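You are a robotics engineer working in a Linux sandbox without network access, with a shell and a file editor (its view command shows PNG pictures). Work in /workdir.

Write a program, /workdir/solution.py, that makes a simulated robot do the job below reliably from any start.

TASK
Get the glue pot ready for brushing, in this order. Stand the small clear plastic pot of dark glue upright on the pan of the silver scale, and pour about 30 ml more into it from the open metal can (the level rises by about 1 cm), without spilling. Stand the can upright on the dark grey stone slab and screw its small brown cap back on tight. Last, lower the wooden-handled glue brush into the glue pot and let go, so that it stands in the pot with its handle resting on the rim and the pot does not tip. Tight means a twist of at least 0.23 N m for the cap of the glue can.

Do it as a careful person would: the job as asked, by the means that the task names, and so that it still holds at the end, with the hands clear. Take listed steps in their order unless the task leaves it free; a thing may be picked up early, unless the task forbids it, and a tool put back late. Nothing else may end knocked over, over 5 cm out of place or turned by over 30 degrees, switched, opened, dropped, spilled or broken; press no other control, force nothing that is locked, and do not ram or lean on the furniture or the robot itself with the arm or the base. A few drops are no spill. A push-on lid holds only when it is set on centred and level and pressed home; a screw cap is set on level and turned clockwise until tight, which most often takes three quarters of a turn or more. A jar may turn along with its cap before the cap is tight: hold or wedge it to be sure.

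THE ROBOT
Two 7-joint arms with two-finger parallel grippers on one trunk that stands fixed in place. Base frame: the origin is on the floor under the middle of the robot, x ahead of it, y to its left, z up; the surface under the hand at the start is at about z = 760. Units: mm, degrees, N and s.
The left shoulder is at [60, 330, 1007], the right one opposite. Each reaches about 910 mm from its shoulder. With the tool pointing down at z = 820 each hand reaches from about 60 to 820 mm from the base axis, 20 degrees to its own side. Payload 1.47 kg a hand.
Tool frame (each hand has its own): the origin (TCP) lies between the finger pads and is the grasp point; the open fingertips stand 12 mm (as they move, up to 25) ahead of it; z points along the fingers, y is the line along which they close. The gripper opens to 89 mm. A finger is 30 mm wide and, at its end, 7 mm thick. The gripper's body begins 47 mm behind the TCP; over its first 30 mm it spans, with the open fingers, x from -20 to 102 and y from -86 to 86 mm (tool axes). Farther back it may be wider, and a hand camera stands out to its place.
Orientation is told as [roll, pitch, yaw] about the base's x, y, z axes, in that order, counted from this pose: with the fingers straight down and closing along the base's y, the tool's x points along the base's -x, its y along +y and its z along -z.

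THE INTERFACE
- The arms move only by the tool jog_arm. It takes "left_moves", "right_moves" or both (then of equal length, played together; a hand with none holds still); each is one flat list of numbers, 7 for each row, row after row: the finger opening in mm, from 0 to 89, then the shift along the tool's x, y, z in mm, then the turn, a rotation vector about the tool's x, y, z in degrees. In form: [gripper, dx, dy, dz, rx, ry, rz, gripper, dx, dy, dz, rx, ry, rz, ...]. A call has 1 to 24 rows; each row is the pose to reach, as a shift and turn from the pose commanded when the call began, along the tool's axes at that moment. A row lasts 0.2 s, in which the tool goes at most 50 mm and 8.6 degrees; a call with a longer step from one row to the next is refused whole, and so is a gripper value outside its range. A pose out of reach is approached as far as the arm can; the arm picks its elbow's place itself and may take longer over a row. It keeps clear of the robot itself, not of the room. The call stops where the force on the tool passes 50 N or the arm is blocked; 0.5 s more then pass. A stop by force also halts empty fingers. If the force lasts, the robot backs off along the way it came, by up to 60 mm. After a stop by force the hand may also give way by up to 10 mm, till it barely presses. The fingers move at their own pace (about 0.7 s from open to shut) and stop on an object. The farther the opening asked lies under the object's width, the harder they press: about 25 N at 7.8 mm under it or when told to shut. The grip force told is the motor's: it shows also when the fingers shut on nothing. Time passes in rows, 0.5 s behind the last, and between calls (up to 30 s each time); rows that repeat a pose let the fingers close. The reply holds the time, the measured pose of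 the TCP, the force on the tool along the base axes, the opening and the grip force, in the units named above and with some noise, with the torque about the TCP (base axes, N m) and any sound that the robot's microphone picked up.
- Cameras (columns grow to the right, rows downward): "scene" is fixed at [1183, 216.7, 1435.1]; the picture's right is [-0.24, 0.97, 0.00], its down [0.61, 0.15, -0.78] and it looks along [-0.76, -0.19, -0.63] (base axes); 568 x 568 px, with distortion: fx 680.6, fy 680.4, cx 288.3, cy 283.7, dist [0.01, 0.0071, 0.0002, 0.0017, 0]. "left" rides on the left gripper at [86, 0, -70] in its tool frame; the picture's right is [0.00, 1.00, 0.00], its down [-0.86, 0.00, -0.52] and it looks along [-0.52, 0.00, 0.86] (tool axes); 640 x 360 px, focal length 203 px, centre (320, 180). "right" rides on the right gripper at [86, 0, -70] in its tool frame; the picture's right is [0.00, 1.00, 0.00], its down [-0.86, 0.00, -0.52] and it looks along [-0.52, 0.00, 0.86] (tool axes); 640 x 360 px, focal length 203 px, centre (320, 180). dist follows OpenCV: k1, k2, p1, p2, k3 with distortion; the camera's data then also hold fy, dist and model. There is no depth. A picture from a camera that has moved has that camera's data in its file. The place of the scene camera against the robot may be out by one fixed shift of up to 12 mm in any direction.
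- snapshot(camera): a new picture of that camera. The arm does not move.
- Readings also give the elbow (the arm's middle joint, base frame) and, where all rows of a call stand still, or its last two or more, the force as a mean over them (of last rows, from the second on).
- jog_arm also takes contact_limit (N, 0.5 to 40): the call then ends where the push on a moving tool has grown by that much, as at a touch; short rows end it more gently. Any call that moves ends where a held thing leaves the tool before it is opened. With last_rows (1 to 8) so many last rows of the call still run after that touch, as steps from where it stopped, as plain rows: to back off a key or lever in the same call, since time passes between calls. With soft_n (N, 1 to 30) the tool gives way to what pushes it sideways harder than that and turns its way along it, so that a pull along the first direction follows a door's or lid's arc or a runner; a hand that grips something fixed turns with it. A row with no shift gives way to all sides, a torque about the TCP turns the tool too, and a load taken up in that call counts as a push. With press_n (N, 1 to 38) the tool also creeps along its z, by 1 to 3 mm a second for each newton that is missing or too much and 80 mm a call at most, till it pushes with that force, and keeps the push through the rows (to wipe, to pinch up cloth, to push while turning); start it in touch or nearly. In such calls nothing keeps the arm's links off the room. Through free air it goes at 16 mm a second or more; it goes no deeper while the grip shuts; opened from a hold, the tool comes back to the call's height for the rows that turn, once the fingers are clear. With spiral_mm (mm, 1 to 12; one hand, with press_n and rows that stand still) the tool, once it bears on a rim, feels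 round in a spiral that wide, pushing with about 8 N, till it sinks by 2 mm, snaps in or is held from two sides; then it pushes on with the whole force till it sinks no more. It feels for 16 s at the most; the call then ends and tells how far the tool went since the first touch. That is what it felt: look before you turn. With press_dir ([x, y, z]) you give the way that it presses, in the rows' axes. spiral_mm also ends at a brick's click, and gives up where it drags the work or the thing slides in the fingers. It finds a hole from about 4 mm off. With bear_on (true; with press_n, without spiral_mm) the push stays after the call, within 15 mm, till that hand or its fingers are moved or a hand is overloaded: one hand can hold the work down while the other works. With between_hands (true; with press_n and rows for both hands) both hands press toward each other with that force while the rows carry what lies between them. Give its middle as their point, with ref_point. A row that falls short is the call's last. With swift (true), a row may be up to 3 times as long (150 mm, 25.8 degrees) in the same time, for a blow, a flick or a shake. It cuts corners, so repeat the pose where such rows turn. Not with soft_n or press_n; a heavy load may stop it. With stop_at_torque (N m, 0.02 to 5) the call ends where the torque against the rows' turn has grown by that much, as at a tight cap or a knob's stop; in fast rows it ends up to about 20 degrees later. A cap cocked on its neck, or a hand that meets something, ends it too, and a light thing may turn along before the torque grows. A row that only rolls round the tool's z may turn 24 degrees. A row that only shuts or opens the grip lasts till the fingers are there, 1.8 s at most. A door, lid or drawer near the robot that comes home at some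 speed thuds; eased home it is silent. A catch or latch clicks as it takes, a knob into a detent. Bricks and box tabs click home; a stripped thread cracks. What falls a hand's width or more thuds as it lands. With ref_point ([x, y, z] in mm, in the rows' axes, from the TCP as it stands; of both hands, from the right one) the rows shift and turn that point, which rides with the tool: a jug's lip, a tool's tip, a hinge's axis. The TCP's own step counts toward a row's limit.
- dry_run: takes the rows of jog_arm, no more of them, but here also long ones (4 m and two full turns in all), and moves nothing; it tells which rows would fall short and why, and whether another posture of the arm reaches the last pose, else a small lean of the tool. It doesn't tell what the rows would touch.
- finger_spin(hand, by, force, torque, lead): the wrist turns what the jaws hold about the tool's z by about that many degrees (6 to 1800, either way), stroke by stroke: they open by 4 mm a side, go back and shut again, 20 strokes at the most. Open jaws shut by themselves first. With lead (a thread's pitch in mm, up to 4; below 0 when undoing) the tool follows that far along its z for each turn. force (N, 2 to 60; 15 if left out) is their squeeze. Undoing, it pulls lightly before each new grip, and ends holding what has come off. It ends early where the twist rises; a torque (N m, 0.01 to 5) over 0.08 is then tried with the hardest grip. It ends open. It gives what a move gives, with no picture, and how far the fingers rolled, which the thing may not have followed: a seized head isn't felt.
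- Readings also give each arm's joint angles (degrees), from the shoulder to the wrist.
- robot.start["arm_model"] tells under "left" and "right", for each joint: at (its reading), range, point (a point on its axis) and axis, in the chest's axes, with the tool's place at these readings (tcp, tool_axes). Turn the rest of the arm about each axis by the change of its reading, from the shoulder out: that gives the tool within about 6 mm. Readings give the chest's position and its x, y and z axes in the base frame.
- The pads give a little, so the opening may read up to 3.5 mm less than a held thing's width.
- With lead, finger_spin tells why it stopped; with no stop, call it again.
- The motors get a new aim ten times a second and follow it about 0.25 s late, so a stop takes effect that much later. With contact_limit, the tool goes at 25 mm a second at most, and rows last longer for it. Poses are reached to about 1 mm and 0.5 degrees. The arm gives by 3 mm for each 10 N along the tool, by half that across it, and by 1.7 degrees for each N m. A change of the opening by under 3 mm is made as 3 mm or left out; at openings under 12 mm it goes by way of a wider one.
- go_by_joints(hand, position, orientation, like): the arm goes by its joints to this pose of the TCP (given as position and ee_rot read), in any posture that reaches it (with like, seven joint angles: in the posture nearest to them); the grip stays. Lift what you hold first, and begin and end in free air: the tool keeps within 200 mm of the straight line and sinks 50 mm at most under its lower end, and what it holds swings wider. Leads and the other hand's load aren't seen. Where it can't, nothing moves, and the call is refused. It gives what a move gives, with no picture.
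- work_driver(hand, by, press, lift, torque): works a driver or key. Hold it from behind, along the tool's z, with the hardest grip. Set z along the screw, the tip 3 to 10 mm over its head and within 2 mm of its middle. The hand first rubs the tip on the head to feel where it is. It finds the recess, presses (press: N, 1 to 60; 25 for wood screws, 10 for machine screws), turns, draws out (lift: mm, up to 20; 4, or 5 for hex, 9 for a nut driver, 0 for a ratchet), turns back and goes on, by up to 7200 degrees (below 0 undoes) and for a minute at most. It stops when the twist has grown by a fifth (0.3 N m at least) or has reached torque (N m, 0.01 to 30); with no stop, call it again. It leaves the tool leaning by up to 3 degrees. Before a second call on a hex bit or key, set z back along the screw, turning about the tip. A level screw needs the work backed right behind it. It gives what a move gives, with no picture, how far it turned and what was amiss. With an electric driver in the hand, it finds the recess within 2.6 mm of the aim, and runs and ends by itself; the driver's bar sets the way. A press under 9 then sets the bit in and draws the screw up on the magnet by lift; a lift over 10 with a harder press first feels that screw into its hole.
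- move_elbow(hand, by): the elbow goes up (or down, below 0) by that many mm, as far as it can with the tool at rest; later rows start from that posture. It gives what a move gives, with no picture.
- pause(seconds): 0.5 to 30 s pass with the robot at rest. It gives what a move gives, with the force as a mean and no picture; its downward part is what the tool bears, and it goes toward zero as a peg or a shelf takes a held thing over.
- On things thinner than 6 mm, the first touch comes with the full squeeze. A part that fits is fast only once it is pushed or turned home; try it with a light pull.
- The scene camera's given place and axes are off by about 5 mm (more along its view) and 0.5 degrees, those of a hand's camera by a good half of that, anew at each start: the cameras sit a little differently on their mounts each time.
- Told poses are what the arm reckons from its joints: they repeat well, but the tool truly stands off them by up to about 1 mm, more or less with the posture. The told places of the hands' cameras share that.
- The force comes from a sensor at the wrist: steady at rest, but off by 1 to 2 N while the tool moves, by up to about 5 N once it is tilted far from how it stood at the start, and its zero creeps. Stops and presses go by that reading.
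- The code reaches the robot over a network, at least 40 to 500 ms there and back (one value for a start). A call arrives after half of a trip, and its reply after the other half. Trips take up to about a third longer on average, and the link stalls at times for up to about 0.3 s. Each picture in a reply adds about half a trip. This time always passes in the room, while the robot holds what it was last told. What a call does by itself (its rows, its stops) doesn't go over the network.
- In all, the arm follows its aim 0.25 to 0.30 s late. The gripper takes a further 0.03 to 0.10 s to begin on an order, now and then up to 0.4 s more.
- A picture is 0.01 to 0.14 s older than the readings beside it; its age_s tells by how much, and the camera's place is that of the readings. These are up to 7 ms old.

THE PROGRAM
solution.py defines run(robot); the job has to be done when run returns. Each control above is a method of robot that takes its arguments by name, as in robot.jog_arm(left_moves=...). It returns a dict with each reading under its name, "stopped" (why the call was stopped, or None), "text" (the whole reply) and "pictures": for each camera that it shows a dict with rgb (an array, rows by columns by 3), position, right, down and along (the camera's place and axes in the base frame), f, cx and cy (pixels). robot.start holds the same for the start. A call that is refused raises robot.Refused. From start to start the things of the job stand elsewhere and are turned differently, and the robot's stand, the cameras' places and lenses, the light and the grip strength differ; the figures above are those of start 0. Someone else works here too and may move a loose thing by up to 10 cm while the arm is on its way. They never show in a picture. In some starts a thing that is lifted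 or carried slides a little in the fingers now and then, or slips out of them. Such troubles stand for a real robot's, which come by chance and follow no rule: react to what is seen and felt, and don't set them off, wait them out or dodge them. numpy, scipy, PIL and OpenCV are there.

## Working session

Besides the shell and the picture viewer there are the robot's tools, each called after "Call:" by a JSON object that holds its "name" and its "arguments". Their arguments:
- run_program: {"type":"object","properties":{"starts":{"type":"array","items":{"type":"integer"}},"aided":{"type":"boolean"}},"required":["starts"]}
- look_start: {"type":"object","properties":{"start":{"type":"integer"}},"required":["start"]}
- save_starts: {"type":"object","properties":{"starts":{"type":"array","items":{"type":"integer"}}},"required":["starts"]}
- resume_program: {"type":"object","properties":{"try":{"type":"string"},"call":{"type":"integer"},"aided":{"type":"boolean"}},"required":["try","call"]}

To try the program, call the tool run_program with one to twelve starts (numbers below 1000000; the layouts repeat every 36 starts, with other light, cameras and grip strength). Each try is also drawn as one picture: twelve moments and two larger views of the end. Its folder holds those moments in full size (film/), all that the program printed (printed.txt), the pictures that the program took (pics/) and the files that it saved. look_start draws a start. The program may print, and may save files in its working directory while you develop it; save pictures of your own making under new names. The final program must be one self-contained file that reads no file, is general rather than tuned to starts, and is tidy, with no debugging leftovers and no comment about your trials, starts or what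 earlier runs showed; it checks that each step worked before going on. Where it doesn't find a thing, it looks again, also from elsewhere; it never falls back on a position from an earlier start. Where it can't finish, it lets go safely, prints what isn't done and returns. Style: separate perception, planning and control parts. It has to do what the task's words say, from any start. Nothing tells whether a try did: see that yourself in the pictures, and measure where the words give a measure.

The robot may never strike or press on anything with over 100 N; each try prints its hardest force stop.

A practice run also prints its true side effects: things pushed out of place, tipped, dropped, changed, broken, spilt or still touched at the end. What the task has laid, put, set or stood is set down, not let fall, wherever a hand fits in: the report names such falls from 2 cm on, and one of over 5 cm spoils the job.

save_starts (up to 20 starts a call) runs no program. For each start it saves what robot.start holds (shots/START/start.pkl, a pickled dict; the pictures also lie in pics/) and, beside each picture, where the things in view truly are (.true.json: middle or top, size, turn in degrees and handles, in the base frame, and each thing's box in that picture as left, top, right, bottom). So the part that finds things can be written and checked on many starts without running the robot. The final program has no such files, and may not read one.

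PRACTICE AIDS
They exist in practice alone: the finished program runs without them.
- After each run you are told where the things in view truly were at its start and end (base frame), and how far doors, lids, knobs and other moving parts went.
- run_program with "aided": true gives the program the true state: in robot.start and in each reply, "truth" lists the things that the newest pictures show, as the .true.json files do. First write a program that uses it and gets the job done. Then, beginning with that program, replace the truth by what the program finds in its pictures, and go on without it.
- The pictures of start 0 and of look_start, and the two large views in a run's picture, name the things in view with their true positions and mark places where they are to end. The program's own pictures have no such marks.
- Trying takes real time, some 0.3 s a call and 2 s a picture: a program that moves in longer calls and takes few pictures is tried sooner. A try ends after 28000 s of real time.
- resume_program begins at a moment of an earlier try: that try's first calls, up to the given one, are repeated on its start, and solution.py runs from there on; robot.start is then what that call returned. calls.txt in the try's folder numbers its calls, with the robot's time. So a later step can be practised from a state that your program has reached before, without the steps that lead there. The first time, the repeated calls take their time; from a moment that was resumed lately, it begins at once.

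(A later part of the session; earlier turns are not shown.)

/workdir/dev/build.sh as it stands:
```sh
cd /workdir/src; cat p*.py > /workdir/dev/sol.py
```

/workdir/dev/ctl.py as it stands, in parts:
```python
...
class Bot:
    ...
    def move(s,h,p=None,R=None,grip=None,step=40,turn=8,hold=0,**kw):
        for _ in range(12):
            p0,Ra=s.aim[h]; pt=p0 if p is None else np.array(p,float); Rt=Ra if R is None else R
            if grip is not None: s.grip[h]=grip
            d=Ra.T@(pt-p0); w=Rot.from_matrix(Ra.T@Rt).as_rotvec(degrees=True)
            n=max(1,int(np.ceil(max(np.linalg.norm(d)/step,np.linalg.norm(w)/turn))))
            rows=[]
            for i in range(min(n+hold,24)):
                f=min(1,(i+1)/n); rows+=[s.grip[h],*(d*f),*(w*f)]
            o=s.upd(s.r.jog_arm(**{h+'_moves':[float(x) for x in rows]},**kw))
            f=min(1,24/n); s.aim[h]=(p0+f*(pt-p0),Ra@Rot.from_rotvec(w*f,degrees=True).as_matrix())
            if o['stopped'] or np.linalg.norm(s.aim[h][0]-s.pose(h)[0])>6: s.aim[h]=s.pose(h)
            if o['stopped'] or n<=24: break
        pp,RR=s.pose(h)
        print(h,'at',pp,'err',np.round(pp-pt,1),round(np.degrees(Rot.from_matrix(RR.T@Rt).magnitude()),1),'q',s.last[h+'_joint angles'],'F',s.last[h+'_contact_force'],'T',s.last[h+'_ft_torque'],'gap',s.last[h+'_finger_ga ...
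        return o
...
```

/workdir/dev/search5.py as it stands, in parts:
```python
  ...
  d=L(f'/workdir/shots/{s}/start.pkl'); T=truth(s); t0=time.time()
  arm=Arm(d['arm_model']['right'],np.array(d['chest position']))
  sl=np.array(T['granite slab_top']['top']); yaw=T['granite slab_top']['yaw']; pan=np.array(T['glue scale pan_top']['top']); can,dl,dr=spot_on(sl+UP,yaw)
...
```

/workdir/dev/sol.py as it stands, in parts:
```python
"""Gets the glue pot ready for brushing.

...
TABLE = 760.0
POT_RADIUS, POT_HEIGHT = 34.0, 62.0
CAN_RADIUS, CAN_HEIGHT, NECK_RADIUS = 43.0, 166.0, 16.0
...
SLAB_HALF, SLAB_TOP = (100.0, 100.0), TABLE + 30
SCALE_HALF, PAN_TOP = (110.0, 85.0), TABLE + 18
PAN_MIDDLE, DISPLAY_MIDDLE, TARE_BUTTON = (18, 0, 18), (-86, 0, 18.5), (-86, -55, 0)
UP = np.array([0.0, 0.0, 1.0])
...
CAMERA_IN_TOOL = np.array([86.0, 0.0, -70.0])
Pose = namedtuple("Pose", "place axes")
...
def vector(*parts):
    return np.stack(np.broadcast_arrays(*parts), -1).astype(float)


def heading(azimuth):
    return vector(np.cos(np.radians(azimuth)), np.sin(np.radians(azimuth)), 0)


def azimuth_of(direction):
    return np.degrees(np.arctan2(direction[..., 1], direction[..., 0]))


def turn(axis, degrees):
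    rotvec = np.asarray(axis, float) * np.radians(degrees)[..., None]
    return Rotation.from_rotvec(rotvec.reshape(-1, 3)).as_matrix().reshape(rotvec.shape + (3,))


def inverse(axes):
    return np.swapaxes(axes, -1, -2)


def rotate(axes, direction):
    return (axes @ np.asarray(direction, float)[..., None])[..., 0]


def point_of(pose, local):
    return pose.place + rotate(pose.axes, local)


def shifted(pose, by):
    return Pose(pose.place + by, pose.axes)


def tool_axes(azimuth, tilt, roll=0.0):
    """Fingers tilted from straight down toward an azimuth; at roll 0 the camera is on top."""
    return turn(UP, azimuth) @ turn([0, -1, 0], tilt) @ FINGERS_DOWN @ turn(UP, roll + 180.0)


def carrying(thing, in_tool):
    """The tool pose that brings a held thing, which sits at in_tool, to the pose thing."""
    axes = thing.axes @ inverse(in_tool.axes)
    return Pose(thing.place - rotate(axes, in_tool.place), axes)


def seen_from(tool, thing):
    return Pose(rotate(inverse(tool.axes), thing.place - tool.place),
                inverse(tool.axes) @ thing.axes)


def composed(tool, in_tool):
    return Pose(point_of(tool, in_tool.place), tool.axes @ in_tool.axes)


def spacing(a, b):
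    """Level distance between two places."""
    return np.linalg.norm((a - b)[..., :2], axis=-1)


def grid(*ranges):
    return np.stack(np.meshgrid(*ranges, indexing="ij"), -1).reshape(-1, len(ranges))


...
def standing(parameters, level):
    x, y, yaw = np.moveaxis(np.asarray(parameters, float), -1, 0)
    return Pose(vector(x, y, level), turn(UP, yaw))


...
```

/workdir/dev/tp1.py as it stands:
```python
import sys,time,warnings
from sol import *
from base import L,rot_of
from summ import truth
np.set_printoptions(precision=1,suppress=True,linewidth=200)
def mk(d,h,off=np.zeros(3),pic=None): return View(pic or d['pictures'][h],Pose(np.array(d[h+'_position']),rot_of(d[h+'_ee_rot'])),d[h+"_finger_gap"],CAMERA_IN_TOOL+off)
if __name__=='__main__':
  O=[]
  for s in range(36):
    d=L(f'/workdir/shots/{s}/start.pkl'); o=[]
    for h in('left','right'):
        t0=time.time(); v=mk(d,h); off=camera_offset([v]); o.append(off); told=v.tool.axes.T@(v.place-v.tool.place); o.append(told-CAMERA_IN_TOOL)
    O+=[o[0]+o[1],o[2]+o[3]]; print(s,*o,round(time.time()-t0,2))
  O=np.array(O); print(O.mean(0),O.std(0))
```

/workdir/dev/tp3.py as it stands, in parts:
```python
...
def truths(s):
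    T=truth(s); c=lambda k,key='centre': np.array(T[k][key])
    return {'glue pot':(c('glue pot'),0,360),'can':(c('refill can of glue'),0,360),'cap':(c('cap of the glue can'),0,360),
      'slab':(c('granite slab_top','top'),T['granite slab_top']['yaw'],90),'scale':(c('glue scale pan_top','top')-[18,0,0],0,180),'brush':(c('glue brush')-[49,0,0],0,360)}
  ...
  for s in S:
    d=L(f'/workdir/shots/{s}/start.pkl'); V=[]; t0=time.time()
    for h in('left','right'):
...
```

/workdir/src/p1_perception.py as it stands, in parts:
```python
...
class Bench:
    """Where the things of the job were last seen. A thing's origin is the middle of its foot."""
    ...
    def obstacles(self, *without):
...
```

```bash
cd /workdir/src; cat > p2_planning.py <<'EOF'
# ======================================================================================
# Planning
# ======================================================================================

FREE_HEIGHT = TABLE + 290  # a tool up here is over everything on the table
WRIST_BEHIND_TCP, WRIST_REACH = 247.0, 660.0
TRIALS = 1500
RANDOM = np.random.default_rng(0)

LOOKOUTS = {  # a free hand rests at its first one
    "left": [Pose(vector(480, 250, 1160), tool_axes(0, 8, 180)),
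             Pose(vector(500, 60, 1150), tool_axes(-15, 15, 180)),
             Pose(vector(370, 100, 1120), tool_axes(0, -5, 180))],
    "right": [Pose(vector(390, -370, 1140), tool_axes(25, 5, 180)),
              Pose(vector(520, -260, 1130), tool_axes(10, 12, 180)),
              Pose(vector(370, -200, 1120), tool_axes(0, -5, 180))],
}


def grasp(offset, tilt, roll=0.0):
    """How a thing sits in a tool that has taken it at an offset from its origin."""
    return seen_from(Pose(vector(*offset), tool_axes(0, tilt, roll)), Pose(np.zeros(3), np.eye(3)))


POT_GRASP = grasp((0, 0, 42), 0, 180)
CAN_GRASP = grasp((-5, 0, 80), 75)
CAN_BRACE = grasp((-7, 0, 55), 82)
BRUSH_GRASP = grasp((78, 0, 26.5), 0)
CAP_OFFSET = (-4.5, 0, 30.5)
STROKE = 50.0  # how far one stroke turns the cap
BRUSH_LEAN = 39.0  # at which the handle just meets the rim

Reach = namedtuple("Reach", "arm joints other_arm")
"""An arm, how it stands, and the balls that cover the other one."""
Route = namedtuple("Route", "pick way postures")
"""The index of the chosen alternative, and by name its poses and the arm's joints at them."""


class Setback(Exception):
    """A step went wrong in a way that another go may put right."""


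class Arm:
    """The kinematics and bulk of one arm, for many postures at a time."""

    def __init__(self, model, chest):
        self.zero = np.array(model["at"])
        self.low, self.high = np.array(model["range"]).T
        self.points = point_of(chest, model["point"])
        self.shoulder = self.points[0]
        axes = rotate(chest.axes, model["axis"])
        self.axes = axes / np.linalg.norm(axes, axis=1, keepdims=True)
        self.crosses = np.array([np.cross(np.eye(3), axis) for axis in self.axes])
        tool = Rotation.from_matrix(np.transpose(model["tool_axes"])).as_matrix()
        self.tool = composed(chest, Pose(np.array(model["tcp"]), tool))

    def bearing(self, place):
        return azimuth_of(place - self.shoulder)

    def raised(self, pose, height=FREE_HEIGHT):
        """A tool pose lifted to free air, and drawn in as far as the arm's length asks."""
        place = vector(pose.place[..., 0], pose.place[..., 1], np.maximum(pose.place[..., 2], height))
        wrist = place - WRIST_BEHIND_TCP * pose.axes[..., 2] - self.shoulder
        excess = spacing(wrist, 0) - np.sqrt(np.maximum(WRIST_REACH ** 2 - wrist[..., 2] ** 2, 0))
        return Pose(place - heading(azimuth_of(wrist)) * np.maximum(excess, 0)[..., None], pose.axes)

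    def forward(self, joints):
        """The tool's poses, and each joint's point and axis."""
        angles = np.radians(joints - self.zero).T[..., None, None]
        axes, shift = np.broadcast_to(np.eye(3), (len(joints), 3, 3)), 0.0
        points, directions = [], []
        for point, axis, cross, angle in zip(self.points, self.axes, self.crosses, angles):
            points.append(axes @ point + shift)
            directions.append(axes @ axis)
            axes = axes @ (np.eye(3) + np.sin(angle) * cross + (1 - np.cos(angle)) * (cross @ cross))
            shift = points[-1] - axes @ point
        return composed(Pose(shift, axes), self.tool), np.stack(points, 1), np.stack(directions, 1)

    def solve(self, goal, joints, rounds):
        """Joints that reach the goal poses with least motion, and by how much they miss."""
        for remaining in range(rounds, -1, -1):
            tool, points, directions = self.forward(joints)
            twist = Rotation.from_matrix(goal.axes @ inverse(tool.axes)).as_rotvec()
            error = np.hstack([goal.place - tool.place, 200 * twist])
            if not remaining:
                return joints, np.linalg.norm(error, axis=1)
            rates = np.dstack([np.cross(directions, tool.place[:, None] - points), 200 * directions])
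            damped = inverse(rates) @ rates + 100 * np.eye(6)
            change = np.degrees(rates @ np.linalg.solve(damped, error[..., None]))[..., 0]
            change *= np.minimum(1, 25 / (np.abs(change).max(1, keepdims=True) + 1e-9))
            joints = np.clip(joints + change, self.low, self.high)

    def balls(self, joints, gap):
        """Centres and radii of balls that cover the hand and the forearm; the elbow comes last."""
        half, share = gap / 2, gap / 89
        pairs = [(x, half + 4, 18 - 12 * share ** 3, 7) for x in (-8, 8)]
        pairs += [(0, half + 9, -25, 16), (0, 42 + 34 * share, -45 - 25 * share ** 2, 13),
                  (0, 27, -72, 27), (0, 20, -105, 33)]
        hand = np.array([(x, side * y, z, radius) for x, y, z, radius in pairs for side in (-1, 1)]
                        + [(-42, 0, -102, 23), (93, 0, -87, 21), (0, 0, -140, 46), (0, 0, -185, 45)])
        tool, points, directions = self.forward(joints)
        elbow, wrist = points[:, 3], points[:, 4]
        forearm = directions[:, 4] * ((elbow - wrist) * directions[:, 4]).sum(1, keepdims=True)
        links = [wrist + side * 35 * directions[:, 5] for side in (-1, 1)]
        links += [wrist + part * forearm for part in (0.25, 0.5, 0.75)] + [elbow]
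        centres = np.hstack([tool.place[:, None] + hand[:, :3] @ inverse(tool.axes), np.stack(links, 1)])
        return centres, np.r_[hand[:, 3], 48, 48, 52, 52, 52, 85]


def roominess(centres, radii, obstacles, other_arm):
    """How much room each posture leaves; the slim parts of the hand need less than the links."""
    bulky = radii >= 45
    room = np.where(bulky, centres[..., 2] - TABLE, np.inf)
    for pose, half, radius, top in obstacles:
        beside = np.abs((centres - pose.place) @ pose.axes[:, :2]) - half
        beside = np.linalg.norm(np.maximum(beside, 0), axis=-1) + np.minimum(beside.max(-1), 0) - radius
        above = centres[..., 2] - top
        outside = np.hypot(np.maximum(beside, 0), np.maximum(above, 0))
        room = np.minimum(room, outside + np.minimum(np.maximum(beside, above), 0))
    others, other_radii = other_arm
    apart = (centres ** 2).sum(-1)[..., None] + (others ** 2).sum(-1) - 2 * centres @ others.T
    room = np.minimum(room, (np.sqrt(np.abs(apart)) - other_radii).min(-1) - 10) - radii
    return np.where(bulky, room, 10 + 2 * room).min(-1)


def best_route(reach, way, obstacles, cost=0.0, gap=89.0, regroup=True):
    """Picks, among alternative ways, the one that the arm can follow with most room to spare.

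    With regroup the arm goes to the first pose by its joints, in any posture; else it jogs there.
    """
    arm = reach.arm
    way = {name: Pose(np.broadcast_to(place, (TRIALS, 3)), np.broadcast_to(axes, (TRIALS, 3, 3)))
           for name, (place, axes) in way.items()}

    def ease(postures):
        centres, radii = arm.balls(postures, gap)
        margin = np.minimum(postures - arm.low, arm.high - postures).min(1)
        sagging = np.maximum(arm.shoulder[2] + 15 - centres[:, -1, 2], 0)
        room = roominess(centres, radii, obstacles, reach.other_arm)
        return np.minimum(np.minimum(room, 2 * margin), 50) - sagging

    def by_joints(goal, postures):
        blend = RANDOM.uniform(0, 1.5, (TRIALS, 1)).clip(0, 1)
        seeds = postures + blend * (0.9 * RANDOM.uniform(arm.low, arm.high, (TRIALS, 7)) - postures)
        reached, miss = arm.solve(goal, seeds, 30)
        eases = [ease(postures + share * (reached - postures)) for share in np.linspace(0.2, 1, 7)]
        travel = np.abs(reached - postures).max(1)
        return reached, np.min(eases, 0) - 0.03 * travel - 100 * np.maximum(miss - 1, 0)

    def by_jogging(goal, postures):
        begin = arm.forward(postures)[0]
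        shift = goal.place - begin.place
        twist = Rotation.from_matrix(inverse(begin.axes) @ goal.axes).as_rotvec(degrees=True)
        lengths = np.maximum(np.linalg.norm(shift, axis=1) / 45, np.linalg.norm(twist, axis=1) / 10)
        steps, eases = int(np.median(lengths)) + 1, []
        for share in np.arange(1, steps + 1) / steps:
            before = postures
            postures, miss = arm.solve(Pose(begin.place + share * shift, begin.axes @ turn(twist, share)), before, 3)
            jerk = np.maximum(np.abs(postures - before).max(1) - 12, 0)
            eases.append(ease(postures) - 2 * jerk - 100 * np.maximum(miss - 1, 0))
        return postures, np.min(eases, 0)

    alive, postures, trail = np.arange(TRIALS), np.tile(reach.joints, (TRIALS, 1)), {}
    worst, total = np.full(TRIALS, np.inf), np.zeros(TRIALS)
    for legs, (name, goal) in enumerate(way.items(), 1):
        travel = by_joints if regroup and legs == 1 else by_jogging
        postures, eased = travel(Pose(goal.place[alive], goal.axes[alive]), postures)
        trail[name] = dict(zip(alive, postures))
        worst[alive], total[alive] = np.minimum(worst[alive], eased), total[alive] + eased
        keep = np.argsort((cost - worst - total / legs)[alive])[:max(3 * len(alive) // 4, 300)]
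        alive, postures = alive[keep], postures[keep]
    pick = alive[0]
    if worst[pick] < -10:
        raise Setback("no way for the arm with room enough")
    best_route.last = worst[pick], total[pick] / legs
    return Route(pick, {name: Pose(pose.place[pick], pose.axes[pick]) for name, pose in way.items()},
                 {name: trail[name][pick] for name in way})


def spread(low, high):
    return RANDOM.uniform(low, high, TRIALS)


def upright(place, azimuth):
    return Pose(place, turn(UP, azimuth))


def backed(tool, by, up=0.0):
    """A tool pose drawn back level, against the way its fingers point, and lifted."""
    return shifted(tool, up * UP - by * heading(azimuth_of(tool.axes[..., 2])))


def viewpoints(target, azimuth, elevation, distance, swivel):
    """Tool poses, camera toward the arm's side, that show a target from a direction."""
    toward = -(heading(azimuth) * np.cos(np.radians(elevation))[:, None]
               + UP * np.sin(np.radians(elevation))[:, None])
    facing = azimuth + 180 + swivel
    ahead = np.degrees(np.arctan2((toward * heading(facing)).sum(1), -toward[:, 2]))
    axes = tool_axes(facing, ahead - 20, 180)
    return Pose(target - toward * distance[:, None] - axes @ CAMERA_IN_TOOL, axes)


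def plan_rest(reach, bench, lookout):
    return best_route(reach, {"enter": lookout}, bench.obstacles())


def pot_spot(bench):
    return point_of(bench.pan, [-10, -10, 0])


def plan_pot(reach, bench):
    """From above, a carry that passes over the can only where it lies in the way."""
    taking, setting, spot = spread(-40, 130), spread(-20, 60), pot_spot(bench)
    in_way = spacing(np.linspace(bench.pot.place, spot, 20), bench.can.place).min() < 95
    height = TABLE + (CAN_HEIGHT + 40 if in_way else 50)
    take = carrying(upright(bench.pot.place, taking), POT_GRASP)
    put = carrying(upright(spot, setting), POT_GRASP)
    way = {"enter": reach.arm.raised(take), "look": shifted(take, 150 * UP), "take": take,
           "lift": shifted(take, (height - bench.pot.place[2]) * UP),
           "over": shifted(put, (height - spot[2]) * UP), "put": put, "clear": shifted(put, 90 * UP)}
    way["leave"] = reach.arm.raised(put)
    return best_route(reach, way, bench.obstacles("pot"), 0.1 * np.abs(taking) + 0.1 * np.abs(setting))


def pouring(pot, azimuth, tilt):
    """The can's pose, tipped to the right of an azimuth, with its lip over the pot."""
    height = np.interp(tilt, [0, 30, 45, 60, 75, 90, 110], [150, 125, 92, 70, 55, 36, 30])
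    aside = np.interp(tilt, [0, 30, 45], [90, 35, 10])
    lip = pot + (POT_HEIGHT + height) * UP + aside * heading(azimuth + 90)
    axes = turn(heading(azimuth), tilt) @ turn(UP, azimuth)
    return Pose(lip - rotate(axes, [0, -NECK_RADIUS, CAN_HEIGHT]), axes)


def overhead(can):
    """The can's pose at the height at which it passes over the pot."""
    return Pose(vector(can.place[..., 0], can.place[..., 1], PAN_TOP + POT_HEIGHT + 60), can.axes)


def can_spot(bench, left, right):
    """The place on the slab nearest to its middle that both arms reach with ease."""
    room = SLAB_HALF[0] - CAN_RADIUS - 8
    offsets = grid(np.linspace(-room, room, 25), np.linspace(-room, room, 25), [SLAB_TOP - TABLE])
    places = point_of(bench.slab, offsets)
    stretch = (np.maximum(spacing(places, left.shoulder) - 760, 0) ** 2
               + np.maximum(spacing(places, right.shoulder) - 785, 0) ** 2)
    return places[np.argmin(stretch + 0.05 * spacing(offsets, 0) ** 2)]


def setting_way(arm, spot, in_tool):
    can = upright(spot, arm.bearing(spot) + spread(-10, 40))
    put = carrying(can, in_tool)
    return {"over": carrying(overhead(can), in_tool), "put": put, "clear": backed(put, 70),
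            "leave": arm.raised(backed(put, 70))}


def plan_can(reach, bench, spot):
    """From the side, in a posture that lasts through pouring and setting down; also the pour's azimuth."""
    can = upright(bench.can.place, reach.arm.bearing(bench.can.place) + spread(-15, 40))
    azimuth = spread(-10, 35)
    take = carrying(can, CAN_GRASP)
    way = {"enter": reach.arm.raised(backed(take, 90)), "look": backed(take, 70, 45),
           "level": backed(take, 65), "take": take, "lift": carrying(overhead(can), CAN_GRASP),
           "beside": carrying(overhead(pouring(bench.pot.place, azimuth, 0)), CAN_GRASP)}
    for index, tilt in enumerate((0, 45, 90, 110, 45, 0)):
        way[f"pour {index}"] = carrying(pouring(bench.pot.place, azimuth, tilt), CAN_GRASP)
    way["rise"] = way["beside"]
    route = best_route(reach, way | setting_way(reach.arm, spot, CAN_GRASP), bench.obstacles("can"))
    return route, azimuth[route.pick]


def plan_setting(reach, bench, spot, in_tool):
    return best_route(reach, setting_way(reach.arm, spot, in_tool), bench.obstacles("can"), regroup=False)


def plan_reading(reach, bench):
    """A view of the display from the right, under the pouring hand."""
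    side = azimuth_of(bench.scale.axes[:, 0]) + spread(-125, -95)
    distance, swivel = spread(235, 290), spread(-75, -10)
    look = viewpoints(point_of(bench.scale, DISPLAY_MIDDLE), side, spread(38, 47), distance, swivel)
    way = {"enter": reach.arm.raised(backed(look, 40)), "look": look}
    return best_route(reach, way, bench.obstacles("can"), 0.1 * distance)


def plan_cap(reach, bench, cap):
    """Fingers at a slant, so that the camera looks straight down on cap and mouth; also the grasp."""
    tilt, mouth = spread(38, 52), bench.can.place + CAN_HEIGHT * UP
    in_tool = grasp(CAP_OFFSET, tilt)
    take = carrying(upright(cap, reach.arm.bearing(cap) + spread(-25, 35)), in_tool)
    middle = reach.arm.bearing(mouth) + spread(-15, 15)
    begin, end = (carrying(upright(mouth, middle + side * STROKE / 2), in_tool) for side in (1, -1))
    way = {"enter": reach.arm.raised(take), "look": shifted(take, 110 * UP), "take": take,
           "lift": reach.arm.raised(take, begin.place[:, 2] + 30), "hover": backed(begin, 50, 30),
           "begin": begin, "end": end, "again": begin, "last": end, "leave": reach.arm.raised(backed(end, 50))}
    route = best_route(reach, way, bench.obstacles("can"), np.abs(tilt - 42), gap=55)
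    return route, grasp(CAP_OFFSET, tilt[route.pick])


def plan_brace(reach, bench):
    """The other hand's hold low on the can."""
    can = upright(bench.can.place, reach.arm.bearing(bench.can.place) + spread(-15, 40))
    take = carrying(can, CAN_BRACE)
    way = {"enter": reach.arm.raised(backed(take, 120)), "look": backed(take, 75, 70),
           "level": backed(take, 65), "take": take}
    return best_route(reach, way, bench.obstacles("can"))


def brush_pose(tip, facing, tilt, roll):
    """The brush with its tip at a place, as a tool with that azimuth, tilt and roll would hold it."""
    axes = tool_axes(facing, tilt, roll) @ BRUSH_GRASP.axes
    return Pose(tip - rotate(axes, BRUSH_TIP), axes)


def dipping_way(arm, pot, in_tool):
    """The brush goes in leaning, till its tip is at the far wall and its handle at the rim."""
    facing, tilt = arm.bearing(pot) + spread(-25, 25), spread(65, 90)
    roll = np.degrees(np.arccos(np.cos(np.radians(BRUSH_LEAN)) / np.sin(np.radians(tilt))))
    roll *= RANDOM.choice([-1, 1], TRIALS)
    leaning = heading(azimuth_of(tool_axes(facing, tilt, roll)[..., 0]))
    tips = {"above": pot + 105 * UP, "rim": pot + 78 * UP, "put": pot + 8 * UP - 22 * leaning}
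    way = {name: carrying(brush_pose(tip, facing, tilt, roll), in_tool) for name, tip in tips.items()}
    way["clear"] = shifted(way["put"], -70 * way["put"].axes[..., 2])
    way["leave"] = arm.raised(way["clear"])
    return way


def plan_brush(reach, bench):
    """From above; then the brush hangs near the pot, where the other camera can see it."""
    take, pot = carrying(bench.brush, BRUSH_GRASP), bench.pot.place
    facing = reach.arm.bearing(pot) + spread(-15, 15)
    show = brush_pose(pot + 125 * UP - 50 * heading(facing), facing, 85, 0)
    way = {"enter": reach.arm.raised(take), "look": shifted(take, 130 * UP), "take": take,
           "lift": reach.arm.raised(take), "show": carrying(show, BRUSH_GRASP)}
    way["half"] = Pose(way["lift"].place, tool_axes(facing / 2, 45))
    way["show"] = way.pop("show")
    return best_route(reach, way | dipping_way(reach.arm, pot, BRUSH_GRASP), bench.obstacles("brush"), gap=40)


def plan_dip(reach, bench, in_tool):
    way = dipping_way(reach.arm, bench.pot.place, in_tool)
    return best_route(reach, way, bench.obstacles("brush"), gap=40, regroup=False)


def plan_side_view(reach, bench, tool):
    """A view of the other hand's fingers from their side."""
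    aside, elevation = spread(-25, 25), spread(20, 45)
    distance, swivel = spread(270, 340), spread(-30, 30)
    look = viewpoints(point_of(tool, [-35, 0, 21]), azimuth_of(tool.axes[:, 2]) + 90 + aside,
                      elevation, distance, swivel)
    cost = 0.2 * (np.abs(aside) + np.abs(swivel) + elevation) + 0.1 * distance
    return best_route(reach, {"enter": look}, bench.obstacles("brush"), cost)


class Dosing:
    """Chooses short pours, each from what the one before it gave."""

    EMPTY_CAN = 240.0
    FLOW = 0.6  # grams in one row, for each degree of tilt past the brink
    DRAIN = 17.0  # grams that move the brink by one degree
    RAMP_ROWS = 1.5

    def __init__(self, can_weight):
        self.brink = self.brink_for(can_weight / 0.00981 - self.EMPTY_CAN) - 4
        self.flowing = False

    @staticmethod
    def brink_for(millilitres):
        """The tilt at which that much glue reaches the can's lip."""
        x, y, z = grid(np.arange(-42, 43, 3.0), np.arange(-42, 43, 3.0), np.arange(2.5, CAN_HEIGHT, 3)).T
        inside = np.hypot(x, y) < np.interp(z, [122, 150], [41.5, 15])
        tilts = np.radians(np.arange(110.0, 30.0, -1))
        heights = np.outer(np.cos(tilts), z[inside] - CAN_HEIGHT) - np.outer(np.sin(tilts), x[inside] - 15)
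        return np.interp(millilitres, 0.027 * (heights < 0).sum(1), np.degrees(tilts))

    def next_pour(self, missing):
        """The tilt to go to and the number of rows to stay there."""
        portion = missing if self.flowing and missing < 14 else min(0.6 * missing, 16)
        head = np.clip(portion / (self.FLOW * (4 + self.RAMP_ROWS)), 1.8, 3.5)
        rows = np.clip(round(portion / (self.FLOW * head) - self.RAMP_ROWS), 1, 6 if self.flowing else 4)
        return self.brink + head, int(rows)

    def note(self, tilt, rows, gained):
        self.brink = tilt - gained / (self.FLOW * (rows + self.RAMP_ROWS)) + gained / self.DRAIN
        self.flowing |= gained > 1


EOF
sh ../dev/build.sh; cd ../dev; cat > tq1.py <<'EOF'
from tp3 import *
import sol
np.set_printoptions(precision=0)
def setup(s):
    d=L(f'/workdir/shots/{s}/start.pkl'); T=truths(s); chest=Pose(np.array(d['chest position']),np.array(d['chest axes']).T)
    A={h:Arm(d['arm_model'][h],chest) for h in('left','right')}; Q={h:np.array(d[h+'_joint angles']) for h in A}
    b=Bench(); P=lambda k: standing([*T[k][0][:2],T[k][1]],TABLE); b.pot,b.can,b.scale,b.slab=P('glue pot'),P('can'),P('scale'),P('slab')
    return A,Q,b,P
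def sim(s,verbose):
    A,Q,b,P=setup(s); G={'left':89,'right':89}; out=f'{s:2d}'
    def R(h):
        o='left' if h=='right' else 'right'; c,r=A[o].balls(Q[o][None],G[o]); return Reach(A[h],Q[h],(c[0],r))
    def rep(n,h,f,at,extra=lambda r:''):
        nonlocal out
        t0=time.time()
        try: r=f()
        except Setback: out+=f' |{n} FAIL'; raise
        rt=r if isinstance(r,Route) else r[0]; Q[h]=rt.postures[at]; w,m=best_route.last; out+=f' |{n} {w:3.0f}/{m:2.0f}'
        if verbose: print(n,round(w),round(m),list(rt.postures.values())[0],Q[h],extra(r),round(time.time()-t0,1))
        return r
    az=lambda p: round(float(azimuth_of(p.axes[:,2])))
    try:
        rep('L','left',lambda:plan_rest(R('left'),b,LOOKOUTS['left'][0]),'enter'); rep('R','right',lambda:plan_rest(R('right'),b,LOOKOUTS['right'][0]),'enter')
        rep('pot','left',lambda:plan_pot(R('left'),b),'leave',lambda r:(azimuth_of(-r.way['take'].axes[:,0]),azimuth_of(-r.way['put'].axes[:,0]))); b.pot=Pose(pot_spot(b),np.eye(3)); spot=can_spot(b,A['left'],A['right'])
        r,paz=rep('can','left',lambda:plan_can(R('left'),b,spot),'pour 2',lambda r:(az(r[0].way['take']),r[1]))
        rep('read','right',lambda:plan_reading(R('right'),b),'look',lambda r:(r.way['look'].place-point_of(b.scale,DISPLAY_MIDDLE),azimuth_of(-r.way['look'].axes[:,0])))
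        Q['right']=A['right'].solve(LOOKOUTS['right'][0],Q['right'][None],30)[0][0]; Q['left']=r.postures['rise']
        rep('set','left',lambda:plan_setting(R('left'),b,spot,CAN_GRASP),'leave',lambda r:az(r.way['put'])); b.can=Pose(spot,np.eye(3))
        rep('L','left',lambda:plan_rest(R('left'),b,LOOKOUTS['left'][0]),'enter'); b.brush=P('brush'); mid=Pose(point_of(b.brush,[49,0,0]),b.brush.axes); br=b.brush; b.brush=mid
        r,_=rep('cap','left',lambda:plan_cap(R('left'),b,P('cap').place),'hover',lambda r:(az(r[0].way['take']),az(r[0].way['begin']),np.degrees(np.arccos(-r[0].way['take'].axes[2,2])))); G['left']=37
        rep('brace','right',lambda:plan_brace(R('right'),b),'enter',lambda r:az(r.way['take'])); Q['left']=r.postures['leave']; G['left']=89
        rep('R','right',lambda:plan_rest(R('right'),b,LOOKOUTS['right'][0]),'enter'); rep('L','left',lambda:plan_rest(R('left'),b,LOOKOUTS['left'][0]),'enter'); b.brush=br
        Q['left']=A['left'].solve(Pose(vector(380,420,1140),tool_axes(0,8,180)),Q['left'][None],30)[0][0]
        r=rep('brush','right',lambda:plan_brush(R('right'),b),'show',lambda r:az(r.way['show'])); G['right']=12
        rep('view','left',lambda:plan_side_view(R('left'),b,r.way['show']),'enter',lambda r:r.way['enter'].place)
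        rep('dip','right',lambda:plan_dip(R('right'),b,BRUSH_GRASP),'leave',lambda r:(az(r.way['put']),azimuth_of(r.way['put'].axes[:,0])))
    except Setback: pass
    print(out,flush=True)
for s in eval(sys.argv[1]): sim(s,len(sys.argv)>2)
EOF
python tq1.py "[0,19]" v
```

```text
Traceback (most recent call last):
  File "/workdir/dev/tq1.py", line 1, in <module>
    from tp3 import *
  File "/workdir/dev/tp3.py", line 6, in <module>
    ALL=[(POT,TABLE),(MOUTH,TABLE+166),(CAP,TABLE),(SLAB,TABLE),(SCALE,TABLE),(BRUSH,TABLE)]
                      ^^^^^
NameError: name 'MOUTH' is not defined
```

```bash
cd /workdir; ls; ls dev src runs; cat src/p0_head.py
```

```text
dev
pics
runs
shots
solution.py
src
start0
view
dev:
__pycache__
base.py
build.sh
ctl.py
fing.py
font.txt
glyphs.py
glyphs2.py
ocr.py
plan0.py
search1.py
search2.py
search3.py
search4.py
search5.py
sol.py
summ.py
t1.py
tp1.py
tp2.py
tp3.py
tp4.py
tp5.py
tp6.py
tp7.py
tp8.py
tq1.py

runs:
003_start0
004_start0
005_start0
006_start0
007_start0
007_start1
008_start0
009_start0
010_start0
011_start0
012_start0
013_start14
014_start14

src:
p0_head.py
p1_perception.py
p2_planning.py
"""Gets the glue pot ready for brushing.

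The pot goes on the scale and is topped up from the can, by the scale's display. The can goes on
the slab and is capped. The brush is stood in the pot. Units: mm, degrees, N, g and s.
"""
import itertools
import warnings
from collections import namedtuple

import cv2
import numpy as np
from scipy.ndimage import map_coordinates
from scipy.spatial.transform import Rotation

# ======================================================================================
# Sizes and geometry
# ======================================================================================

TABLE = 760.0
POT_RADIUS, POT_HEIGHT = 34.0, 62.0
CAN_RADIUS, CAN_HEIGHT, NECK_RADIUS = 43.0, 166.0, 16.0
CAP_RADIUS, CAP_HEIGHT = 18.5, 15.0
BRUSH_LENGTH, BRUSH_RADIUS = 170.0, 6.0
BRUSH_TIP = np.array([-36.0, 0.0, 5.5])  # from the table under the ferrule, x toward the handle
SLAB_HALF, SLAB_TOP = (100.0, 100.0), TABLE + 30
SCALE_HALF, PAN_HALF, PAN_TOP = (110.0, 85.0), (70.0, 70.0), TABLE + 18
PAN_MIDDLE, DISPLAY_MIDDLE, TARE_BUTTON = (18, 0, 18), (-86, 0, 18.5), (-86, -55, 0)

UP = np.array([0.0, 0.0, 1.0])
FINGERS_DOWN = np.diag([-1.0, 1.0, -1.0])
CAMERA_IN_TOOL = np.array([86.0, 0.0, -70.0])

Pose = namedtuple("Pose", "place axes")
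"""A place (..., 3) and a rotation matrix (..., 3, 3); leading dimensions list alternatives."""


def vector(*parts):
    return np.stack(np.broadcast_arrays(*parts), -1).astype(float)


def heading(azimuth):
    return vector(np.cos(np.radians(azimuth)), np.sin(np.radians(azimuth)), 0)


def azimuth_of(direction):
    return np.degrees(np.arctan2(direction[..., 1], direction[..., 0]))


def turn(axis, degrees):
    rotvec = np.asarray(axis, float) * np.radians(degrees)[..., None]
    return Rotation.from_rotvec(rotvec.reshape(-1, 3)).as_matrix().reshape(rotvec.shape + (3,))


def inverse(axes):
    return np.swapaxes(axes, -1, -2)


def rotate(axes, direction):
    return (axes @ np.asarray(direction, float)[..., None])[..., 0]


def point_of(pose, local):
    return pose.place + rotate(pose.axes, local)


def shifted(pose, by):
    return Pose(pose.place + by, pose.axes)


def tool_axes(azimuth, tilt, roll=0.0):
    """Fingers tilted from straight down toward an azimuth; at roll 0 the camera is on top."""
    return turn(UP, azimuth) @ turn([0, -1, 0], tilt) @ FINGERS_DOWN @ turn(UP, roll + 180.0)


def carrying(thing, in_tool):
    """The tool pose that brings a held thing, which sits at in_tool, to the pose thing."""
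    axes = thing.axes @ inverse(in_tool.axes)
    return Pose(thing.place - rotate(axes, in_tool.place), axes)


def seen_from(tool, thing):
    return Pose(rotate(inverse(tool.axes), thing.place - tool.place),
                inverse(tool.axes) @ thing.axes)


def composed(tool, in_tool):
    return Pose(point_of(tool, in_tool.place), tool.axes @ in_tool.axes)


def spacing(a, b):
    """Level distance between two places."""
    return np.linalg.norm((a - b)[..., :2], axis=-1)


def grid(*ranges):
    return np.stack(np.meshgrid(*ranges, indexing="ij"), -1).reshape(-1, len(ranges))


def ramp(value, zero, one):
    return np.clip((value - zero) / (one - zero), 0, 1)
```

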